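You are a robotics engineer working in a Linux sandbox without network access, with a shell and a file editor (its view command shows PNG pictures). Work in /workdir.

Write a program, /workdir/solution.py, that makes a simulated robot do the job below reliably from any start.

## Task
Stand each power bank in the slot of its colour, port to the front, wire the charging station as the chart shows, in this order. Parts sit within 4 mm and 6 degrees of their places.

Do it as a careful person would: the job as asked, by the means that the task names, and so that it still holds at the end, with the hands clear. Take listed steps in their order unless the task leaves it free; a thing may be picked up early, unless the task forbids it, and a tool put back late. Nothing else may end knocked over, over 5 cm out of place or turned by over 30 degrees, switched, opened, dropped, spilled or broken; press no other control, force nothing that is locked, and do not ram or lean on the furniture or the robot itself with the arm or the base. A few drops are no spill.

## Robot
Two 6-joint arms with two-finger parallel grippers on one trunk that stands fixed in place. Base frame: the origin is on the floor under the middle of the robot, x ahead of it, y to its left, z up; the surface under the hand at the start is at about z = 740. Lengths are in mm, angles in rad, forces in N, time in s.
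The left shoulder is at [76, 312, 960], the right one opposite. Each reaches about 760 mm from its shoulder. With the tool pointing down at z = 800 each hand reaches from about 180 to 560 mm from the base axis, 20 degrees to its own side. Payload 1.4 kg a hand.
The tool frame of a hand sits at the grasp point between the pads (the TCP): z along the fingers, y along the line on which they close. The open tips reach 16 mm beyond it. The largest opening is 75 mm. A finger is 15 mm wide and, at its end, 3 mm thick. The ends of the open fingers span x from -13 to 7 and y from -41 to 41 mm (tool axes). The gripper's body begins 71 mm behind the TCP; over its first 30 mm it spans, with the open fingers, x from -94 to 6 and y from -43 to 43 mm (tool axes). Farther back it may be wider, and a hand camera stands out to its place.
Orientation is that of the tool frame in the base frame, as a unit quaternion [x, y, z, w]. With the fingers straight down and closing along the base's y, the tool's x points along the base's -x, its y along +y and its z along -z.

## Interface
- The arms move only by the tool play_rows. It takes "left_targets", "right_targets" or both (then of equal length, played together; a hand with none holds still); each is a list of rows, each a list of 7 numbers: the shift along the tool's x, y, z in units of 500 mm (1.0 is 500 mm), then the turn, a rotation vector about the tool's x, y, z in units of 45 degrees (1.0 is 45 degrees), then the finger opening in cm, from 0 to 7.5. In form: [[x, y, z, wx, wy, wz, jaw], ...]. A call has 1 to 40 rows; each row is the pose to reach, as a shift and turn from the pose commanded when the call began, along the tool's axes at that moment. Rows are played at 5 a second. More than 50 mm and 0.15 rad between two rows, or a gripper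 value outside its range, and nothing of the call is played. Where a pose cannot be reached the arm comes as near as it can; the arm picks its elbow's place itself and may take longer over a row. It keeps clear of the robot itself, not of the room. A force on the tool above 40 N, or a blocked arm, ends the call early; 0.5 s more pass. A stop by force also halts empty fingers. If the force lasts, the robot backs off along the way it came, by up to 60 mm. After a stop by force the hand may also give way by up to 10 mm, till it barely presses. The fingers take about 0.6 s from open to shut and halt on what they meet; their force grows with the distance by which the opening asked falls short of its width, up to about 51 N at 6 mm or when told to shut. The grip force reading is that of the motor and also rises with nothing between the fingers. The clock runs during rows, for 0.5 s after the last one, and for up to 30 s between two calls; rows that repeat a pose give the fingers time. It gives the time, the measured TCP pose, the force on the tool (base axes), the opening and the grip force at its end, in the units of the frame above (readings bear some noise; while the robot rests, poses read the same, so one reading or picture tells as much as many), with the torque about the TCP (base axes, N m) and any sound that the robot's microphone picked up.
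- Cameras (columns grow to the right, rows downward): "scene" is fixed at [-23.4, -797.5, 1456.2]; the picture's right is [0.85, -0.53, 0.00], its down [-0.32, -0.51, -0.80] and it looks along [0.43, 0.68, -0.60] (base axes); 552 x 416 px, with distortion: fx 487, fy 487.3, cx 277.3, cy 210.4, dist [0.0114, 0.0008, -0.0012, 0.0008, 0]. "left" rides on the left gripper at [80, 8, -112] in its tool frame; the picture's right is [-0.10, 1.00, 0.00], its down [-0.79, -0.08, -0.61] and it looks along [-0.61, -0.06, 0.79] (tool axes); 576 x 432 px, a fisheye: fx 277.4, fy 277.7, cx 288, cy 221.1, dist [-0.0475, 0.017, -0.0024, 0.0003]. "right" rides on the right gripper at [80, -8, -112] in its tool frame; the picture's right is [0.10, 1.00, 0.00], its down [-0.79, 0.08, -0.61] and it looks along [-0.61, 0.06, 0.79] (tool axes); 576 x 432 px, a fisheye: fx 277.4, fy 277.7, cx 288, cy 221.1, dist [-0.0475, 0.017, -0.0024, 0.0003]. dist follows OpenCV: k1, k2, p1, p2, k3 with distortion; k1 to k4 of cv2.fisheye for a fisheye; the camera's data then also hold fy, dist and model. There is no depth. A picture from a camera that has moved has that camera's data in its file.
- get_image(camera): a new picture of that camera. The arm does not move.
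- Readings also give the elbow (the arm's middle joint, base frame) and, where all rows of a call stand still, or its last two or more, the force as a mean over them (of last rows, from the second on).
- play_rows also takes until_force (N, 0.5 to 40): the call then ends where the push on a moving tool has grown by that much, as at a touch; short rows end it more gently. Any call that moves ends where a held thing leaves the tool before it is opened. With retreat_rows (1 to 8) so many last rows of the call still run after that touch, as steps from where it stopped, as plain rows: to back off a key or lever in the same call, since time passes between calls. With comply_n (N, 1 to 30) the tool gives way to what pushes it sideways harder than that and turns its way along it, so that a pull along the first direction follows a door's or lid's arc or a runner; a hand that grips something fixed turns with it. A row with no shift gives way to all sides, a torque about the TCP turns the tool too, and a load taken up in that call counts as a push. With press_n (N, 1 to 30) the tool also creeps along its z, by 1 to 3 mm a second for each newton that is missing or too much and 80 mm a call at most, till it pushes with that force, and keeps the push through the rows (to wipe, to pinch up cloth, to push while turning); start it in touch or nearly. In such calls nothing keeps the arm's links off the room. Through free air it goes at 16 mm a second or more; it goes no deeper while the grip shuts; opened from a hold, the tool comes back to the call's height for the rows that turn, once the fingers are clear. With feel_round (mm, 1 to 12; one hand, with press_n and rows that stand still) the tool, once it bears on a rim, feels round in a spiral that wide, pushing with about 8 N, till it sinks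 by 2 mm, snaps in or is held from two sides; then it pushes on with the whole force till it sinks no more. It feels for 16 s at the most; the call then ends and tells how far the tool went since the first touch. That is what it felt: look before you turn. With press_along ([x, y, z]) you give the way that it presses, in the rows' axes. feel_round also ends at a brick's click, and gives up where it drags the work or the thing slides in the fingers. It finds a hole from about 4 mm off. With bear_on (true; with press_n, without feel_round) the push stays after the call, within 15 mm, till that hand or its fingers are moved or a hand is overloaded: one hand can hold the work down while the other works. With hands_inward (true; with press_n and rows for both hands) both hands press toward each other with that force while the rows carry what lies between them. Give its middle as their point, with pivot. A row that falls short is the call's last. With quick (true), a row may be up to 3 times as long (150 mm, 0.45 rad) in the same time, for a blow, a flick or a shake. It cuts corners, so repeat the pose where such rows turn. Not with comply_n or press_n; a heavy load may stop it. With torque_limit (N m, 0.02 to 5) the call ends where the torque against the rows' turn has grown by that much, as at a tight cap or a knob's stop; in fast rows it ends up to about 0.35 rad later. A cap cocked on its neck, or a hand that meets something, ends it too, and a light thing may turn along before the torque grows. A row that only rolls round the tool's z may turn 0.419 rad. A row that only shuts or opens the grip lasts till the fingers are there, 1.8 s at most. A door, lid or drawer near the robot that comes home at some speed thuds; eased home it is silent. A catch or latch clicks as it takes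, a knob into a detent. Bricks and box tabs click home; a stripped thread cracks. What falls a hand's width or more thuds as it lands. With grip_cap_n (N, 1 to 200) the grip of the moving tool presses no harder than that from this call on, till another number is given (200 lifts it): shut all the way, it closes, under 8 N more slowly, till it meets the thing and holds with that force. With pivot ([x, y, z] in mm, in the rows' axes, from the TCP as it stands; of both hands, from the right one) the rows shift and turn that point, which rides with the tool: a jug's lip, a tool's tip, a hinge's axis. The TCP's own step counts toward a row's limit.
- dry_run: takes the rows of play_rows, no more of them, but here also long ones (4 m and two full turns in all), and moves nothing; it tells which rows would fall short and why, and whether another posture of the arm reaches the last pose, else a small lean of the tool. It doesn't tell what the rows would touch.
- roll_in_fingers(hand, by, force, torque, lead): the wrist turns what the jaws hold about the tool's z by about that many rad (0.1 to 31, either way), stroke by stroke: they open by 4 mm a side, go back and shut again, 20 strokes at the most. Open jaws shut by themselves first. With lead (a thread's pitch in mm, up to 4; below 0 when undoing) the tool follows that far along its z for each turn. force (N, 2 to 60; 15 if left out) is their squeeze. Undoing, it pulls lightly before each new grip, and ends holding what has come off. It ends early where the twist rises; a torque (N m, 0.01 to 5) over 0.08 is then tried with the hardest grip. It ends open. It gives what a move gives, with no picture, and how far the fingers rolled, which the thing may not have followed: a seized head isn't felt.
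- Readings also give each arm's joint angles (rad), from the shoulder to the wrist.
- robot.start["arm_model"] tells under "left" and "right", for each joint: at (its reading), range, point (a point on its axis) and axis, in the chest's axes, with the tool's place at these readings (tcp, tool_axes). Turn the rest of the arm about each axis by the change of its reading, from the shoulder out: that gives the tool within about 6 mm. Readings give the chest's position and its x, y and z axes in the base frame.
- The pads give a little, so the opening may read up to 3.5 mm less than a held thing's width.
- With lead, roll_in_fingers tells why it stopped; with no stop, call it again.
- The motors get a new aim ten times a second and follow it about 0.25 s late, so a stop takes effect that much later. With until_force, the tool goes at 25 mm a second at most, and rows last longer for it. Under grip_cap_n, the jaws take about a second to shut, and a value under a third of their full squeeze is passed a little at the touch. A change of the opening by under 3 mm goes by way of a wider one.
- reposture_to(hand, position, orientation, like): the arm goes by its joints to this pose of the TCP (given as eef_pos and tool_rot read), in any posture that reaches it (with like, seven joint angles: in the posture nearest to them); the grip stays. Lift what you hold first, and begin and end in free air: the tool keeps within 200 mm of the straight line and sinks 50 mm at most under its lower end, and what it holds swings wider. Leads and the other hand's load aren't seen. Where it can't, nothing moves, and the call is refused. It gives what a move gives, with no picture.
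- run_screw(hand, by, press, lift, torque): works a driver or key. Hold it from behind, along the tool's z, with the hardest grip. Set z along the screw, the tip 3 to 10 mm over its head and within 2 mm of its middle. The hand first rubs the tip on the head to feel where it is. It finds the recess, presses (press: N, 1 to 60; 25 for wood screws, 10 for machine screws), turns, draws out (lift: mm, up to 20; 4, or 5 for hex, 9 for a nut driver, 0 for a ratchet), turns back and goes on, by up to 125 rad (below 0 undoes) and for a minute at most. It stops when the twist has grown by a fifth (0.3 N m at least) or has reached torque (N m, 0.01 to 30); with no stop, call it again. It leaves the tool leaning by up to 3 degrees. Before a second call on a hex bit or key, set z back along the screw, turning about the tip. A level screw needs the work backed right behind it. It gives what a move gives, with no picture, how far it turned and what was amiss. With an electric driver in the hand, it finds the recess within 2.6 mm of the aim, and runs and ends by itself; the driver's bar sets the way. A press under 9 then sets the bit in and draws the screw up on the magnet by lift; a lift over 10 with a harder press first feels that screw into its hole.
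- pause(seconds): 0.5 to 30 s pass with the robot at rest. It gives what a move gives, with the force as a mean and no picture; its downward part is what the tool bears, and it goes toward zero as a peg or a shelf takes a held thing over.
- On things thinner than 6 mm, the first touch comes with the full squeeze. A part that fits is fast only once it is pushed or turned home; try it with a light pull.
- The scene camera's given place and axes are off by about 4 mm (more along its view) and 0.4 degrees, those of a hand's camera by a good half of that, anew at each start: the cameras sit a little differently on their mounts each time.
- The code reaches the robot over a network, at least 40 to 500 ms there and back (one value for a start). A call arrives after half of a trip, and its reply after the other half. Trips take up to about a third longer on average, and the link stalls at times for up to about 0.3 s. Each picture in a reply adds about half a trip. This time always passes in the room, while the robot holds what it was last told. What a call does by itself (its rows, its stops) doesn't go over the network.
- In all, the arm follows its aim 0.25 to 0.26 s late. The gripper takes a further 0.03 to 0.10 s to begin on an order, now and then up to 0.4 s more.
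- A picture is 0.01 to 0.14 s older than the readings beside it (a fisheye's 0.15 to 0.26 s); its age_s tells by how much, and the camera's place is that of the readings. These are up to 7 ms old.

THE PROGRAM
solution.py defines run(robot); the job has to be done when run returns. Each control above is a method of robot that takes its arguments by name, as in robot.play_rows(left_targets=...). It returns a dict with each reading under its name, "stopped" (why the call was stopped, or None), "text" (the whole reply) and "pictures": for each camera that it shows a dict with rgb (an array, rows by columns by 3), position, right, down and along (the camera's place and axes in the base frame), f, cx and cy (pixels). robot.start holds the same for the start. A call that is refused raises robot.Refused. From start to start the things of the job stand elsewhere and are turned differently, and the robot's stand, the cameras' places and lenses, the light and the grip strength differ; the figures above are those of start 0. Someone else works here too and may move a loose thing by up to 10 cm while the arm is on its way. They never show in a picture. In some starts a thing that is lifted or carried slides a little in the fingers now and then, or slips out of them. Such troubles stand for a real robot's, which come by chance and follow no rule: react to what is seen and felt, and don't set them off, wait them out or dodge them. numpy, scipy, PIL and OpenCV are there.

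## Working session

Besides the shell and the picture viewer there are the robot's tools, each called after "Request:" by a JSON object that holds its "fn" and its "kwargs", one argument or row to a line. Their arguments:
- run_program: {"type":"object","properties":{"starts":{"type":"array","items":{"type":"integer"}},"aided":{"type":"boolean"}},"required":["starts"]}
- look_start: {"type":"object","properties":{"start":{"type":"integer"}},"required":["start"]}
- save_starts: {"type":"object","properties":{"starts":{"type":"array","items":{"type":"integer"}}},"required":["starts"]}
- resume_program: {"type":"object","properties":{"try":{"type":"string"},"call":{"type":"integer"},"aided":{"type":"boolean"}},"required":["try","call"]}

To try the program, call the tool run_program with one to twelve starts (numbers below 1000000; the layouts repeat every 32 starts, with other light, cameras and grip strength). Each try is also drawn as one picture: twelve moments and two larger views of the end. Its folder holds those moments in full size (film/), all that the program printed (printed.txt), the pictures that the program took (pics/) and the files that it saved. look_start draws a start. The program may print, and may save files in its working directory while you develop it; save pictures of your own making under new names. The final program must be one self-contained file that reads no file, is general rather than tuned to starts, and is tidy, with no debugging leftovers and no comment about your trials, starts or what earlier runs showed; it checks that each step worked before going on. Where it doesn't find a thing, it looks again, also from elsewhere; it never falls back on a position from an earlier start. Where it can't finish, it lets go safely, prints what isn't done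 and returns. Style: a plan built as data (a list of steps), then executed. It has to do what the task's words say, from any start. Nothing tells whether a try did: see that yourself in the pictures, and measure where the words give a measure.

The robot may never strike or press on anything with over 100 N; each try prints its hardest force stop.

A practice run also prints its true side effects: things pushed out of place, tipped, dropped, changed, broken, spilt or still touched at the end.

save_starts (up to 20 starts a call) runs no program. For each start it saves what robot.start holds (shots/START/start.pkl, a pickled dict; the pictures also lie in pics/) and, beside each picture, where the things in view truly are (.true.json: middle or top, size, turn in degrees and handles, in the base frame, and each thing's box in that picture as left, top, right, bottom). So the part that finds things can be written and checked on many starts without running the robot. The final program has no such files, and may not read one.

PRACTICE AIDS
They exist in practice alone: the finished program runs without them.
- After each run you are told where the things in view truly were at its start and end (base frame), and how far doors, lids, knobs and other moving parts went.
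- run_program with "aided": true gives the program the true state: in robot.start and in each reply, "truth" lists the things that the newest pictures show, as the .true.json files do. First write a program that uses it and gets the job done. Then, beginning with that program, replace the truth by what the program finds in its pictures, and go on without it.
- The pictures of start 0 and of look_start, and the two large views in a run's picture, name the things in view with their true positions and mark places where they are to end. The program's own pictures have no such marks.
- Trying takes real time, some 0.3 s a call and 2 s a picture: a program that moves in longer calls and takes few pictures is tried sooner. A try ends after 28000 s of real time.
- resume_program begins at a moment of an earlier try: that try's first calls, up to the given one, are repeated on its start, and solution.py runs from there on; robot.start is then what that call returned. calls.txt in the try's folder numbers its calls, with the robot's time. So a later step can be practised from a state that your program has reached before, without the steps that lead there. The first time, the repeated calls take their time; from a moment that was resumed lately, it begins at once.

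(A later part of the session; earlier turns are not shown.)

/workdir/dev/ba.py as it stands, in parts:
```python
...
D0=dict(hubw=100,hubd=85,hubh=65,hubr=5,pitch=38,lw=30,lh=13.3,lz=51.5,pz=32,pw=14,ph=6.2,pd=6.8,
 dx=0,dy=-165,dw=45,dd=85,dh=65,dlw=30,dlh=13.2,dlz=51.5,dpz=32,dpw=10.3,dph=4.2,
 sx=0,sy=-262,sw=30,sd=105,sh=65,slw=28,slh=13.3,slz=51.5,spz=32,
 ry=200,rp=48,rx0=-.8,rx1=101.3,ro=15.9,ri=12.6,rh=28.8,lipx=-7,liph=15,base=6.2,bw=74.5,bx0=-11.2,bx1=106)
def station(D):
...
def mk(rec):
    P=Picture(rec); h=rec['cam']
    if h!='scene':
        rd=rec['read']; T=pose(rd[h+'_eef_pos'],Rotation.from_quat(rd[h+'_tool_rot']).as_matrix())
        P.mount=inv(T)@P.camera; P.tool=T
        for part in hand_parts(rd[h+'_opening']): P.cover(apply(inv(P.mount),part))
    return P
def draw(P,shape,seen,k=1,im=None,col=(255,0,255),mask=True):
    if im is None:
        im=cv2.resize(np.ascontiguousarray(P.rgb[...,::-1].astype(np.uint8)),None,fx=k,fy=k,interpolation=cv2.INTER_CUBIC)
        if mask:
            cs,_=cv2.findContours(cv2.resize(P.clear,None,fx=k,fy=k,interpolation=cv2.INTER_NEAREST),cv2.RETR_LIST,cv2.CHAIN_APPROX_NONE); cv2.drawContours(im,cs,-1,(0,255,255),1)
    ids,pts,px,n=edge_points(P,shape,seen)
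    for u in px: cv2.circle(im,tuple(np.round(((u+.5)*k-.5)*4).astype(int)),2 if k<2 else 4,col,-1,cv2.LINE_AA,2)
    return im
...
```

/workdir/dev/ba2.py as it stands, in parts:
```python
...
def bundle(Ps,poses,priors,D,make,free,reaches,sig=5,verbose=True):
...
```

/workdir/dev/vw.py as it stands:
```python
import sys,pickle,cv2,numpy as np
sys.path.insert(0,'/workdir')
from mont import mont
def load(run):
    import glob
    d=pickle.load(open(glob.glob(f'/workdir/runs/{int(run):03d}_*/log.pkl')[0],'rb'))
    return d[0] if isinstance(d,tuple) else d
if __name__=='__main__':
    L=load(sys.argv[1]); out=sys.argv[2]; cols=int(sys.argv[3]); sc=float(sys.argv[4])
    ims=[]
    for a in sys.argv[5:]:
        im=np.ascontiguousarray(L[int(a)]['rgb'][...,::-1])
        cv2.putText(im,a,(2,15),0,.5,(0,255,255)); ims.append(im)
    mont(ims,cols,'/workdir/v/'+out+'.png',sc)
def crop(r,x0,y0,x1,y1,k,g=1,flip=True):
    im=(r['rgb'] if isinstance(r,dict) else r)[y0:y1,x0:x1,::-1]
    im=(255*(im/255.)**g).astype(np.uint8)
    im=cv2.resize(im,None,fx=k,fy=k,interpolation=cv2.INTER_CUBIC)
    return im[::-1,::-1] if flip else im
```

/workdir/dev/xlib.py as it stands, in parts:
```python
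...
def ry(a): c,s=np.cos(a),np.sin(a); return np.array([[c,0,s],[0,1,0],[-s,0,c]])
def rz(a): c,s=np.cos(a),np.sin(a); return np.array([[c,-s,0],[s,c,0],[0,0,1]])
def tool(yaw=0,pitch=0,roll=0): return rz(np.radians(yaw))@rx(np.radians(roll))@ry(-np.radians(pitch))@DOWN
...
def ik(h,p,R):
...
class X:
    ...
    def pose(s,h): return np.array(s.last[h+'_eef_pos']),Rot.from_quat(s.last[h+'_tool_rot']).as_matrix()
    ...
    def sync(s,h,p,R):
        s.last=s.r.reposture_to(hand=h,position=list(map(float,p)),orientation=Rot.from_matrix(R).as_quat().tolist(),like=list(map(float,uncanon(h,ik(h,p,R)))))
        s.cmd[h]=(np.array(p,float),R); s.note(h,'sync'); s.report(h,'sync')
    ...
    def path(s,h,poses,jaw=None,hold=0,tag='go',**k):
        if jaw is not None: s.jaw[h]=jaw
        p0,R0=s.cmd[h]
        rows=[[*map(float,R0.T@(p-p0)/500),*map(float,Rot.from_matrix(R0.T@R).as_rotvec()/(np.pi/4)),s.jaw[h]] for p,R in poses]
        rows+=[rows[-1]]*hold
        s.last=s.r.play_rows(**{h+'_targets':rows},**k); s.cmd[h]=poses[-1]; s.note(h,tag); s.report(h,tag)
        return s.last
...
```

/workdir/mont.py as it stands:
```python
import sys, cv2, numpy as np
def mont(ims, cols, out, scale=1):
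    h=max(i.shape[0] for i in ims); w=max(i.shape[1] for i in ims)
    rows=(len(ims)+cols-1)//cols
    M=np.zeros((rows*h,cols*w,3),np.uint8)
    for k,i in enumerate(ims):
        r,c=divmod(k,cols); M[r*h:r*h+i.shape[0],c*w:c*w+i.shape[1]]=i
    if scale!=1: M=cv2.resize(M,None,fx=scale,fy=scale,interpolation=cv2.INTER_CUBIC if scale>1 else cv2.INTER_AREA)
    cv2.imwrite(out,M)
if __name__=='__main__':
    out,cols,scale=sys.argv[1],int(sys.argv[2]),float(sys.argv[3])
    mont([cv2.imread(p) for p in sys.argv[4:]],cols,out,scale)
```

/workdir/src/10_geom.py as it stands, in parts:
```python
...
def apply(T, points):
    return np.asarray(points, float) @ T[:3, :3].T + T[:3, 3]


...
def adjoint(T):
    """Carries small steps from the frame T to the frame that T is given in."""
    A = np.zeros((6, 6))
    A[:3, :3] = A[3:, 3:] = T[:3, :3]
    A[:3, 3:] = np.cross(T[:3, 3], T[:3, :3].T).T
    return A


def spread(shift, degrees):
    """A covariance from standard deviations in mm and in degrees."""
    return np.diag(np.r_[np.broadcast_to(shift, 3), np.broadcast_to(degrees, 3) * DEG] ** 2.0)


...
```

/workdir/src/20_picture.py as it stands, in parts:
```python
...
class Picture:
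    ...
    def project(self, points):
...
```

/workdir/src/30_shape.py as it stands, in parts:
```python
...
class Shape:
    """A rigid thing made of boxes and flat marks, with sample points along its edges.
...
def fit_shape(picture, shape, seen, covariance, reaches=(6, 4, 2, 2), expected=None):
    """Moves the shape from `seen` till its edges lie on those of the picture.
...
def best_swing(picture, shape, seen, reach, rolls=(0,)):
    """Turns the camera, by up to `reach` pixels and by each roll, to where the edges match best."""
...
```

Request:
{"fn": "run_program", "kwargs": {
  "starts": [0]
}}

```text
start 0: the program ran to its end; ended at 72 s after 55 calls; force stops 0; side effects: none; picture: runs/007_start0/film.png
truly, at the start (base frame, mm): power bank middle [499.0, 347.0, 768.0], turned -74.0 degrees; power bank middle [460.0, 429.0, 768.0], turned 89.0 degrees; power bank middle [503.0, 289.0, 768.0], turned -94.0 degrees; red lead middle [358.0, 272.0, 742.0]; large plug middle [298.0, 192.0, 744.0], turned 155.0 degrees; small plug middle [334.0, 176.0, 744.0], turned 155.0 degrees; green lead middle [248.0, -351.0, 742.0]; large plug middle [303.0, -268.0, 744.0], turned -22.0 degrees; small plug middle [266.0, -254.0, 744.0], turned -22.0 degrees; blue lead middle [591.0, 350.0, 742.0]; large plug middle [610.0, 252.0, 744.0], turned -157.0 degrees; yellow lead middle [488.0, -461.0, 742.0]; large plug middle [516.0, -366.0, 744.0], turned -5.0 degrees; small plug middle [476.0, -364.0, 744.0], turned -5.0 degrees; black lead middle [606.0, -523.0, 742.0]; round plug middle [586.0, -426.0, 745.0], turned 23.0 degrees
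truly, at the end (base frame, mm): power bank middle [499.0, 347.0, 768.0], turned -74.0 degrees; power bank middle [460.0, 429.0, 768.0], turned 89.0 degrees; power bank middle [503.0, 289.0, 768.0], turned -94.0 degrees; red lead middle [358.0, 272.0, 742.0]; large plug middle [298.0, 192.0, 744.0], turned 155.0 degrees; small plug middle [334.0, 176.0, 744.0], turned 155.0 degrees; green lead middle [248.0, -351.0, 742.0]; large plug middle [303.0, -268.0, 744.0], turned -22.0 degrees; small plug middle [266.0, -254.0, 744.0], turned -22.0 degrees; blue lead middle [591.0, 350.0, 742.0]; small plug middle [647.0, 269.0, 744.0], turned -157.0 degrees; yellow lead middle [488.0, -461.0, 742.0]; large plug middle [516.0, -366.0, 744.0], turned -5.0 degrees; small plug middle [476.0, -364.0, 744.0], turned -5.0 degrees; black lead middle [599.0, -530.0, 742.0]; round plug middle [578.0, -437.0, 745.0], turned 23.0 degrees
1.2] dq [ 1.8  -0.69 -1.35  7.5   2.67  1.59] None F [-13.9, -4.6, 7.9] t 49.5
[0.05, -0.34, -0.1]
push right [476. -45. 790.] err [-33.6   5.7   1.3] dq [ 2.01 -0.79 -1.65  9.36  3.07  1.42] None F [-15.2, -5.8, 10.5] t 50.6
[0.07, -0.41, -0.14]
push right [482. -45. 790.] err [-39.4   5.7   1.2] dq [ 2.33 -0.93 -1.66 10.68  3.26  1.36] None F [-16.7, -5.1, 10.1] t 51.8
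[0.1, -0.45, -0.14]
push right [488. -45. 790.] err [-45.4   5.3   1.4] dq [ 2.5  -1.03 -1.87 12.37  3.74  1.25] None F [-17.8, -5.9, 11.5] t 52.9
[0.08, -0.48, -0.18]
push right [494. -45. 790.] err [-51.9   5.    1.5] dq [ 2.77 -1.29 -1.68 13.64  4.06  1.12] None F [-19.2, -5.7, 12.4] t 54.0
[0.13, -0.52, -0.17]
push right [500. -45. 790.] err [-57.9   4.7   1.7] dq [ 2.95 -1.34 -1.92 15.28  4.53  1.15] None F [-20.3, -5.4, 13.9] t 55.1
[0.11, -0.6, -0.16]
push right [506. -45. 790.] err [-63.9   4.5   1.8] dq [ 3.22 -1.42 -1.98 16.69  4.72  0.94] None F [-20.0, -5.6, 15.0] t 56.3
[0.13, -0.62, -0.2]
push right [512. -45. 790.] err [-69.5   4.2   2.3] dq [ 3.36 -1.59 -1.95 17.96  5.13  0.84] None F [-23.1, -6.4, 14.1] t 57.4
[0.1, -0.58, -0.18]
push right [518. -45. 790.] err [-75.6   3.9   2.6] dq [ 3.5  -1.65 -2.07 19.44  5.67  0.84] None F [-23.2, -6.5, 16.8] t 58.5
[0.12, -0.62, -0.21]
pic 13 right 
go right [400. -45. 790.] err [ -0.7   3.3 -11.7] dq [-0.66  2.91 -2.98  2.16  3.56  4.04] None F [2.9, 2.6, -2.1] t 60.7
down right [400. -45. 765.] err [6.1 9.7 9. ] dq [-0.63 -0.07 -3.11  2.51  3.55  3.93] None F [0.1, 1.3, 1.9] t 61.8
down right [400. -45. 759.] err [6.2 9.7 9.1] dq [-0.57 -0.2  -2.84  2.17  3.38  3.95] None F [0.7, 0.6, 2.2] t 63.0
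down right [400. -45. 753.] err [5.9 9.7 8.5] dq [-0.54 -0.2  -2.71  2.04  3.37  3.93] None F [0.1, 0.4, 2.2] t 64.1
down right [400. -45. 747.] err [ 6.4 10.2 13.8] dq [-0.58 -1.03 -2.91  3.01  3.44  3.83] None F [-1.1, -1.4, 7.4] t 65.2
down right [400. -45. 741.] err [ 6.4 10.1 19.4] dq [-0.52 -1.99 -2.92  3.96  3.29  3.94] None F [-3.4, -2.1, 9.7] t 66.3
down right [400. -45. 735.] err [ 6.7  9.8 24.8] dq [-0.3  -2.89 -2.86  4.74  2.53  3.81] None F [-5.4, -3.6, 14.7] t 67.4
down right [400. -45. 729.] err [ 6.8  8.9 30.1] dq [-0.25 -3.84 -2.82  5.73  2.16  3.85] None F [-8.0, -4.5, 19.8] t 68.5
down right [400. -45. 723.] err [ 6.4  9.3 35.6] dq [ 0.11 -4.79 -2.7   6.51  1.39  3.82] None F [-9.7, -3.8, 22.8] t 69.7
go right [ 380. -100.  850.] err [15.3 10.5 -0.6] dq [-0.79  3.22 -4.11  0.07  2.18  2.87] None F [1.2, 2.8, 0.2] t 71.8
```

```bash
cd /workdir; grep -v '^pic' runs/007_start0/printed.txt | head -26 | cut -c1-150; python3 - <<'E'
import sys; sys.path.insert(0,'dev')
from vw import *
L=load(7)
mont([crop(L[i],160,40,420,260,2.2,.7) for i in (0,1,2,3,4,6,8,10,13)],3,'v/b.png')
E
```

```text
sync right [ 330. -380.  900.] err [-6.5  1.1 -3. ] dq [ 0.22  1.79 -1.14  2.48 -1.29 -2.71] None F [5.3, -0.7, 1.0] t 1.4
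sync left [280. 380. 950.] err [-10.    2.3   1.1] dq [ 0.19  1.29 -1.22  3.47  1.07 -2.18] None F [3.0, 1.4, 1.1] t 2.6
go right [ 560. -420.  820.] err [ 5.2 -6.4  5.8] dq [-0.24 -5.34  9.3  -6.77 -0.82 -0.83] None F [-8.0, 2.1, 0.0] t 6.3
skip (575, -420, 785)
go right [ 560. -400.  800.] err [ -5.8   2.4 -16.8] dq [ 0.37  2.19 -0.64  0.9  -0.91  0.91] None F [7.2, -3.3, -1.7] t 8.9
go right [ 620. -440.  790.] err [-4.3  7.3 -7. ] dq [ 0.3   0.85 -0.58  1.74  1.08  0.86] None F [1.9, -0.9, -0.8] t 11.8
go right [ 590. -480.  790.] err [ -2.9   6.5 -17.4] dq [ 0.24  2.3  -0.89  0.73  1.15  0.87] None F [6.3, -1.9, -1.9] t 14.0
go right [ 520. -420.  830.] err [ -7.2   1.7 -21.5] dq [-0.32  2.47  0.44 -0.4   0.82 -0.94] None F [0.2, 0.4, -3.2] t 17.4
go right [ 480. -365.  790.] err [-1.8  0.8 -7.8] dq [ 0.39  1.2  -0.41 -0.1  -0.86 -0.93] None F [3.8, -2.2, -2.5] t 20.0
go right [ 520. -400.  790.] err [ -5.    0.  -12.2] dq [-0.43  1.99 -0.9   1.23  0.95  0.92] None F [5.4, -1.6, -1.7] t 23.4
go right [ 400. -400.  850.] err [ 6.7  4.4 -2.7] dq [ 0.61  1.05 -0.69 -0.86  0.68 -1.15] None F [3.2, 0.0, -1.9] t 25.9
go right [ 300. -265.  780.] err [-5.1 -3.4 -2.2] dq [-0.41  0.53 -0.45  1.62 -0.82 -0.61] None F [1.3, -0.8, -1.3] t 28.7
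go right [ 330. -240.  780.] err [2.  0.4 2.5] dq [-0.39 -1.19  0.91 -1.06  0.75  1.03] None F [-2.7, -0.8, 1.1] t 31.1
go right [ 350. -270.  775.] err [-3.6  3.5 -5. ] dq [ 0.37  1.25 -0.51  0.77  0.88  0.81] None F [3.1, 0.2, -2.4] t 34.3
go right [ 300. -270.  775.] err [11.8 -1.6 -5.5] dq [-2.5   4.68 -6.04  5.13  4.1   5.7 ] None F [3.2, -1.1, -2.2] t 35.8
go right [ 330. -280.  800.] err [15.4  6.   0. ] dq [ 0.28  3.52 -4.59  1.45  1.92  4.24] None F [-4.0, 0.5, -0.1] t 38.3
go right [400. -60. 830.] err [1.2 6.1 1. ] dq [-0.62  0.95 -2.43  2.03  3.43  2.39] None F [-2.8, -2.6, 1.3] t 41.1
go right [430. -45. 790.] err [-4.2  5.1 -2.2] dq [-0.01  0.88 -1.94  2.56  2.8   2.24] None F [-4.1, -2.8, 1.3] t 42.9
push right [440. -45. 790.] err [-1.8  6.9  1.1] dq [ 0.1   0.51 -1.82  1.89  2.45  2.14] None F [-5.0, -3.2, 1.1] t 44.0
[0.02, 0.0, -0.06]
push right [446. -45. 790.] err [-3.7  8.1  0.9] dq [ 0.42  0.28 -1.26  1.36  2.28  2.03] None F [-5.8, -3.0, 2.1] t 45.1
[0.03, -0.11, -0.04]
push right [452. -45. 790.] err [-9.6  7.6  1. ] dq [ 0.78 -0.03 -1.18  2.77  2.36  1.91] None F [-8.5, -3.8, 3.4] t 46.2
[0.08, -0.18, -0.12]
push right [458. -45. 790.] err [-15.5   7.2   1.1] dq [ 1.17 -0.15 -1.5   4.69  2.33  1.75] None F [-10.8, -4.0, 4.9] t 47.3
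[0.02, -0.24, -0.13]
```

View /workdir/v/b.png

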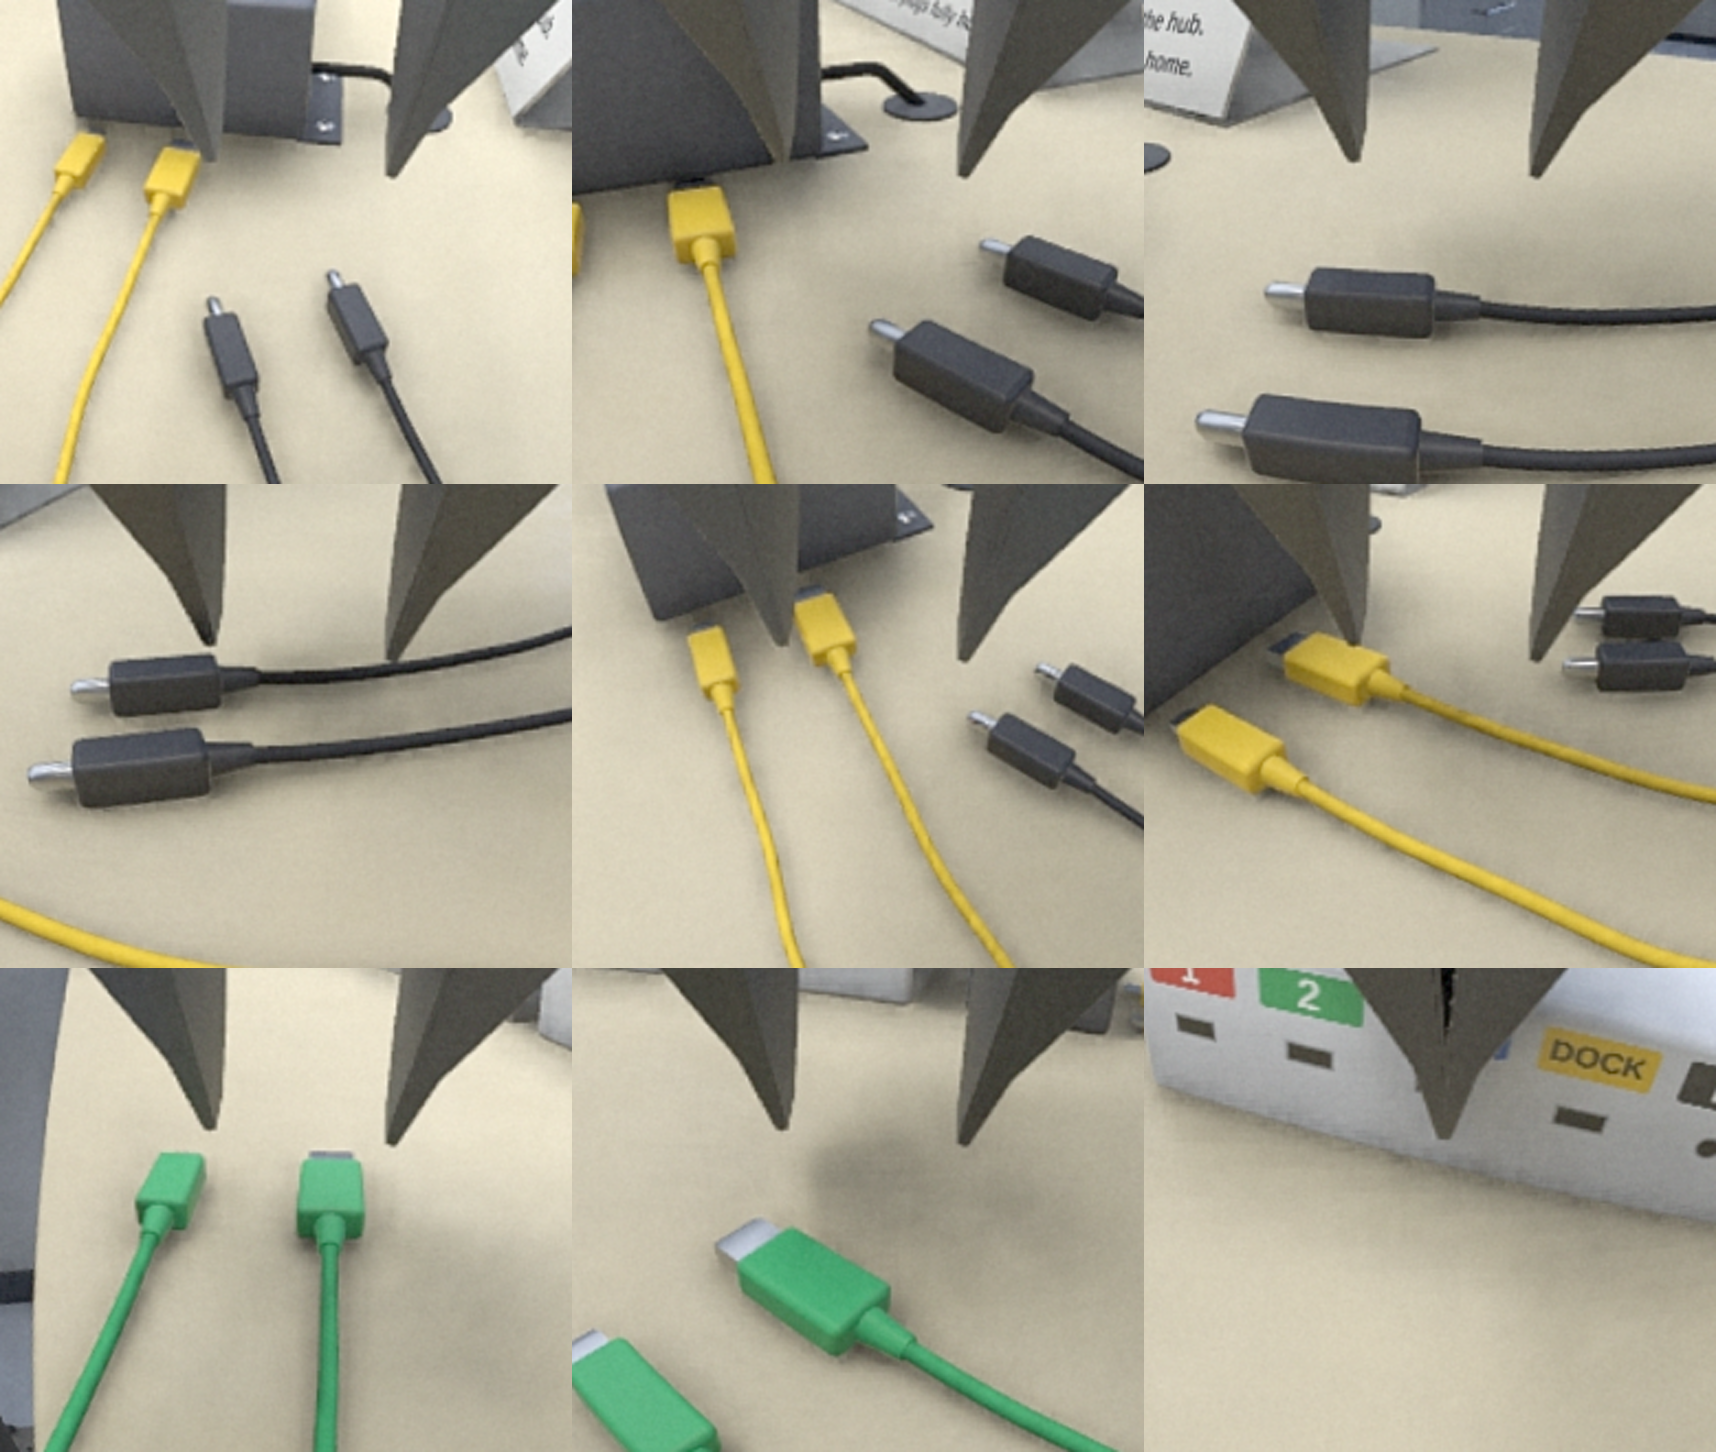

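```bash
cd /workdir
cat > dev/e5.py <<'E'
def run(robot):
    x=X(robot); h='right'
    x.sync(h,(380,-300,850),tool(0,20)); x.sync('left',(280,420,950),tool(0,10))
    p0,R0=x.cmd[h]; out=[]
    def dry(ps):
        return robot.dry_run(right_targets=[[*map(float,R0.T@(np.array(p)-p0)/500),*map(float,Rot.from_matrix(R0.T@R).as_rotvec()/(np.pi/4)),2] for p,R in ps])
    r=dry([((400,-270,760),tool(0,35))]); print({k:v for k,v in r.items()})
    r=dry([((xx,-270,760),tool(0,35)) for xx in range(400,240,-20)]); print({k:v for k,v in r.items()})
    for y in(-450,-300,-150,0,100):
        for yaw,lean in((0,35),(0,25),(0,0),(45,35),(90,35),(-45,35),(-90,35)):
            ps=[((xx,y,757),tool(yaw,lean)) for xx in range(400,239,-20)]
            t=time.time(); r=dry(ps); print(y,yaw,lean,r['text'][:330].replace('\n',' | '),round(time.time()-t,1)); out.append((y,yaw,lean,r['text']))
    pickle.dump(out,open('dry.pkl','wb'))
E
cat dev/xlib.py dev/e5.py > solution.py
cat > dev/ba3.py <<'E'
from ba2 import *
S=station(D0); W=pose((459,-35,740))
def plug(D,ink):
    g=type('D',(),D); s=Shape(2)
    s.box((-g.L,0),(-g.w/2,g.w/2),(-g.h/2,g.h/2),ink,g.r)
    s.box((-1.5,g.tl),(-g.tw/2,g.tw/2),(-g.th/2,g.th/2),'pale',g.tr,.5)
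    s.box((-g.L-g.rl,-g.L+3),(-g.rw/2,g.rw/2),(-g.rw/2,g.rw/2),ink,g.rw/2-.3,.4)
    s.box((-g.L-g.rl-15,-g.L-g.rl+2),(-2,2),(-2,2),ink,0,0)
    return s
L=load(7)[:13]+[load(4)[i] for i in (4,7,8,9)]
sets={'large':('green',(303,-268,744.5),68,dict(L=24,w=16,h=9,r=1.3,tl=10,tw=12,th=4.5,tr=.3,rl=10,rw=5.6),[8,9,10,11,13,14,15]),
'small':('green',(266,-254,744.5),68,dict(L=24,w=13,h=9,r=1.3,tl=8,tw=8.4,th=2.6,tr=.5,rl=10,rw=5.6),[8,9,10,11,13,14,15]),
'round':('dark',(586,-426,745.5),113,dict(L=25,w=11,h=11,r=1.3,tl=10,tw=5.5,th=5.5,tr=2.6,rl=10,rw=5.6),[0,1,2,3,4,6,16])}
ims=[]
for name,(ink,c,yaw,D,idx) in sets.items():
    Ps=[];poses=[];pri=[]; sh=plug(D,ink)
    for i in idx:
        P=mk(L[i]); s0=inv(P.camera)@W; A=adjoint(inv(s0))
        f=fit_shape(P,S,best_swing(P,S,s0,30,(-4,-2,0,2,4)),A@spread(12,3)@A.T,(8,6,4,3,2,2),s0); cam=W@inv(f.pose) if f.found>60 else P.camera
        cc=np.array(c)+([-8,-11,0] if name=='round' and i in(3,4,6) else 0)
        s=inv(cam)@pose(cc,rz(yaw*DEG))@pose((12,0,0)); s1=best_swing(P,sh,s,18); C=spread((8,8,5),(2,2,5))
        g=fit_shape(P,sh,s1,C,(6,4,3,2)); print(name,i,f.found,g.found,round(g.share,2),end=';')
        if g.share>.55: Ps.append(P);poses.append(g.pose);pri.append((s,C))
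    D=bundle(Ps,poses,pri,D,lambda D:plug(D,ink),[k for k in D if k not in('w','tr')],[3]*4+[2]*6,verbose=False); sh=plug(D,ink)
    for P,T in list(zip(Ps,poses))[:5]:
        u=P.project(apply(T,[-12,0,0])).astype(int); im=np.pad(draw(P,sh,T,3,mask=False),((200,200),(200,200),(0,0))); ims.append(im[u[1]*3+40:u[1]*3+360,u[0]*3+40:u[0]*3+360])
mont(ims,5,'/workdir/v/a.png')
E
cd dev; python3 ba3.py
```

```text
large 8 190 44 0.86;large 9 111 50 0.83;large 10 270 46 0.78;large 11 283 46 0.84;large 13 261 41 0.68;large 14 104 54 0.89;large 15 100 53 0.87;
L=25.75(0.30), h=9.62(0.58), r=2.79(0.71), tl=7.53(0.42), tw=11.61(0.40), th=4.97(0.76), rl=8.22(1.33), rw=5.88(0.35)
small 8 190 41 0.91;small 9 111 44 0.86;small 10 270 39 0.8;small 11 283 39 0.78;small 13 261 39 0.76;small 14 104 43 0.83;small 15 100 47 0.9;
L=25.58(0.39), h=9.35(0.58), r=2.81(0.54), tl=5.78(0.45), tw=7.88(0.47), th=3.04(0.97), rl=7.28(1.05), rw=5.96(0.42)
round 0 36 45 0.94;round 1 34 39 0.83;round 2 36 38 0.78;round 3 25 36 0.77;round 4 33 40 0.82;round 6 98 34 0.81;round 16 15 43 0.88;
L=26.37(0.44), h=11.22(0.68), r=1.82(0.67), tl=10.15(0.44), tw=2.54(1.02), th=5.61(0.96), rl=10.36(1.24), rw=5.96(0.32)
```

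Request:
{"fn": "run_program", "kwargs": {
  "starts": [0]
}}

```text
start 0: the program ran to its end; ended at 10 s after 39 calls; force stops 0; side effects: none; picture: runs/008_start0/film.png
truly, at the start (base frame, mm): power bank middle [499.0, 347.0, 768.0], turned -74.0 degrees; power bank middle [460.0, 429.0, 768.0], turned 89.0 degrees; power bank middle [503.0, 289.0, 768.0], turned -94.0 degrees; red lead middle [358.0, 272.0, 742.0]; large plug middle [298.0, 192.0, 744.0], turned 155.0 degrees; small plug middle [334.0, 176.0, 744.0], turned 155.0 degrees; green lead middle [248.0, -351.0, 742.0]; large plug middle [303.0, -268.0, 744.0], turned -22.0 degrees; small plug middle [266.0, -254.0, 744.0], turned -22.0 degrees; blue lead middle [591.0, 350.0, 742.0]; large plug middle [610.0, 252.0, 744.0], turned -157.0 degrees; yellow lead middle [488.0, -461.0, 742.0]; large plug middle [516.0, -366.0, 744.0], turned -5.0 degrees; small plug middle [476.0, -364.0, 744.0], turned -5.0 degrees; black lead middle [606.0, -523.0, 742.0]; round plug middle [586.0, -426.0, 745.0], turned 23.0 degrees
truly, at the end (base frame, mm): power bank middle [499.0, 347.0, 768.0], turned -74.0 degrees; power bank middle [460.0, 429.0, 768.0], turned 89.0 degrees; power bank middle [503.0, 289.0, 768.0], turned -94.0 degrees; red lead middle [358.0, 272.0, 742.0]; large plug middle [298.0, 192.0, 744.0], turned 155.0 degrees; small plug middle [334.0, 176.0, 744.0], turned 155.0 degrees; green lead middle [248.0, -351.0, 742.0]; large plug middle [303.0, -268.0, 744.0], turned -22.0 degrees; small plug middle [266.0, -254.0, 744.0], turned -22.0 degrees; blue lead middle [591.0, 350.0, 742.0]; large plug middle [610.0, 252.0, 744.0], turned -157.0 degrees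; small plug middle [647.0, 269.0, 744.0], turned -157.0 degrees; yellow lead middle [488.0, -461.0, 742.0]; large plug middle [516.0, -366.0, 744.0], turned -5.0 degrees; small plug middle [476.0, -364.0, 744.0], turned -5.0 degrees; black lead middle [606.0, -523.0, 742.0]
0.0 rad; no clear posture reaches the last pose from here) 0.4
0 0 25 right hand would fall short: row 6, 7, 8, 9 (row 6: the arm would meet the robot's body; short by 9.0 mm and 0.0 rad; no clear posture reaches the last pose from here; it does with the tool turned by [0.0, 0.524, 0.0] rad about the base axes) 0.4
0 0 0 every row is in reach 0.3
0 45 35 right hand would fall short: row 8, 9 (row 8: the arm would meet the robot's body; short by 13.0 mm and 0.0 rad; no clear posture reaches the last pose from here; it does with the tool turned by [-0.367, 0.367, 0.0] rad about the base axes) 0.4
0 90 35 every row is in reach 0.3
0 -45 35 right hand would fall short: row 7, 8, 9 (row 7: the arm would meet the robot's body; short by 6.0 mm and 0.0 rad; no clear posture reaches the last pose from here; it does with the tool turned by [0.052, 0.471, -0.209] rad about the base axes) 0.4
0 -90 35 right hand would fall short: row 1, 2, 3, 4, 5, 6, 7, 8, 9 (row 1: joint 6 at its end (1 is at the shoulder); short by 62.0 mm and 0.314 rad; no clear posture reaches the last pose from here) 0.4
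100 0 35 right hand would fall short: row 6, 7, 8, 9 (row 6: the arm would meet the robot's body; short by 20.0 mm and 0.0 rad; no clear posture reaches the last pose from here) 0.4
100 0 25 right hand would fall short: row 6, 7, 8, 9 (row 6: the arm would meet the robot's body; short by 9.0 mm and 0.0 rad; no clear posture reaches the last pose from here; it does with the tool turned by [0.0, 0.524, 0.0] rad about the base axes) 0.4
100 0 0 right hand would fall short: row 1, 2 (row 1: the arm can't take that pose from this posture; short by 22.0 mm and 0.017 rad; another posture of the arm reaches the last pose) 0.3
100 45 35 right hand would fall short: row 8, 9 (row 8: the arm would meet the robot's body; short by 13.0 mm and 0.0 rad; no clear posture reaches the last pose from here; it does with the tool turned by [-0.367, 0.367, 0.0] rad about the base axes) 0.4
100 90 35 every row is in reach 0.3
100 -45 35 right hand would fall short: row 1, 7, 8, 9 (row 1: the arm can't take that pose from this posture; short by 7.0 mm and 0.017 rad; no clear posture reaches the last pose from here; it does with the tool turned by [0.052, 0.471, -0.209] rad about the base axes) 0.4
100 -90 35 right hand would fall short: row 1, 2, 3, 4, 5, 6, 7, 8, 9 (row 1: joint 6 at its end (1 is at the shoulder); short by 103.0 mm and 0.419 rad; no clear posture reaches the last pose from here) 0.4
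```

View /workdir/v/a.png

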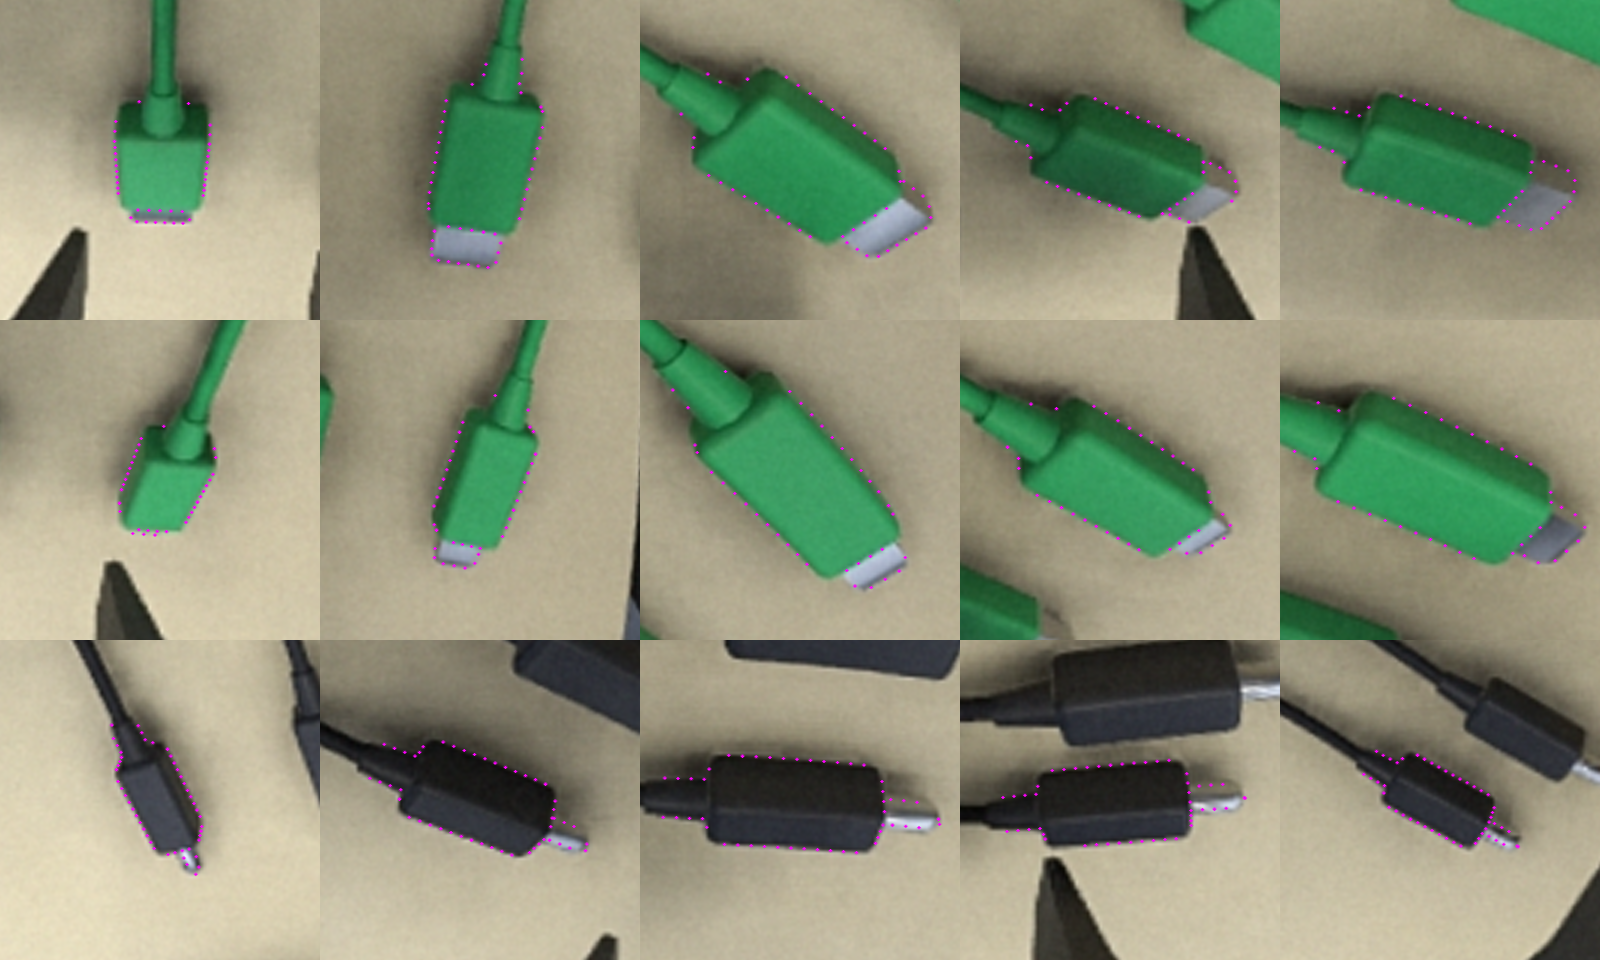

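```bash
cd /workdir; head -2 runs/008_start0/printed.txt | cut -c1-700; python3 - <<'E'
import pickle,re
exec(open('dev/xlib.py').read())
for y,yaw,lean,t in pickle.load(open('runs/008_start0/dry.pkl','rb')):
    m=re.search(r'row (\d+): ([^;]*); short by ([\d.]+)',t)
    s=''
    if m and 'body' in t:
        x=420-20*int(m[1])+float(m[3]); R=tool(yaw,lean); p=np.array([x,y,757]); c=ik('right',p,R); w=p-R@[44,0,166.3]
        A=rz(c[0]); j4=w+A@ry(c[1]+c[2]+c[3]-np.pi)@[0,0,74]
        s=f'x {x:.0f} cam {(p+R@[80,-8,-112]).round()} w {w.round()} j4 {j4.round()} q {np.degrees(c).round()}'
    if m: print(y,yaw,lean,m[1],m[2][:22],s)
E
```

```text
sync right [ 380. -300.  850.] err [-14.8   2.6  -7.3] dq [ 0.14  1.68 -0.79  3.93  0.02 -2.34] None F [5.2, 0.4, 0.0] t 1.3
sync left [280. 420. 950.] err [-11.2   0.6  -0.4] dq [ 0.21  1.2  -0.86  3.32  1.23 -1.68] None F [3.1, 1.8, 1.0] t 2.4
-450 90 35 1 joint 6 at its end (1  
-450 -45 35 7 the arm would meet the x 286 cam [ 189. -364.  803.] w [ 244. -408.  918.] j4 [ 208. -387.  980.] q [-30.  14. 159. -27.  -8. -12.]
-300 0 35 6 the arm would meet the x 318 cam [ 188. -308.  803.] w [ 259. -300.  918.] j4 [ 216. -300.  979.] q [  0.  12. 163. -30.   0.   0.]
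-300 0 25 6 the arm would meet the x 309 cam [ 189. -308.  825.] w [ 279. -300.  926.] j4 [ 247. -300.  993.] q [  0.  12. 155. -12.   0.   0.]
-300 45 35 8 the arm would meet the x 272 cam [ 186. -397.  803.] w [ 230. -342.  918.] j4 [ 206. -336.  988.] q [-14.   8. 164. -12.  29.  54.]
-300 -45 35 7 the arm would meet the x 286 cam [ 189. -214.  803.] w [ 244. -258.  918.] j4 [ 219. -264.  988.] q [ 13.  10. 161. -11. -29. -52.]
-150 0 35 6 the arm would meet the x 319 cam [ 189. -158.  803.] w [ 260. -150.  918.] j4 [ 231. -172.  983.] q [ 37.  19. 149. -17. -20. -32.]
-150 0 25 6 the arm would meet the x 310 cam [ 190. -158.  825.] w [ 280. -150.  926.] j4 [ 258. -165.  995.] q [ 34.  19. 143.  -3. -14. -32.]
-150 45 35 8 the arm would meet the x 272 cam [ 186. -247.  803.] w [ 230. -192.  918.] j4 [ 195. -214.  980.] q [ 32.  12. 162. -29.   7.  10.]
-150 -45 35 7 the arm would meet the x 286 cam [189. -64. 803.] w [ 244. -108.  918.] j4 [ 245. -107.  992.] q [ 46.  24. 136.  21. -35. -91.]
-150 -90 35 1 joint 6 at its end (1  
0 0 35 6 the arm would meet the x 318 cam [188.  -8. 803.] w [259.   0. 918.] j4 [244. -22. 987.] q [ 56.  34. 119.   6. -29. -51.]
0 0 25 6 the arm would meet the x 309 cam [189.  -8. 825.] w [279.   0. 926.] j4 [267. -16. 998.] q [ 54.  35. 113.  16. -20. -51.]
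0 45 35 8 the arm would meet the x 273 cam [187. -97. 803.] w [231. -42. 918.] j4 [208. -77. 979.] q [ 56.  27. 136. -17.  -7.  -9.]
0 -45 35 7 the arm would meet the x 286 cam [189.  86. 803.] w [244.  42. 918.] j4 [251.  55. 991.] q [  62.   45.   98.   49.  -33. -110.]
0 -90 35 1 joint 6 at its end (1  
100 0 35 6 the arm would meet the x 320 cam [190.  92. 803.] w [261. 100. 918.] j4 [251.  80. 989.] q [ 63.  49.  90.  24. -31. -59.]
100 0 25 6 the arm would meet the x 309 cam [189.  92. 825.] w [279. 100. 926.] j4 [271.  86. 999.] q [ 61.  50.  84.  33. -22. -59.]
100 0 0 1 the arm can't take tha 
100 45 35 8 the arm would meet the x 273 cam [187.   3. 803.] w [231.  58. 918.] j4 [213.  21. 980.] q [ 64.  39. 112.  -5. -11. -16.]
100 -45 35 1 the arm can't take tha 
100 -90 35 1 joint 6 at its end (1  
```

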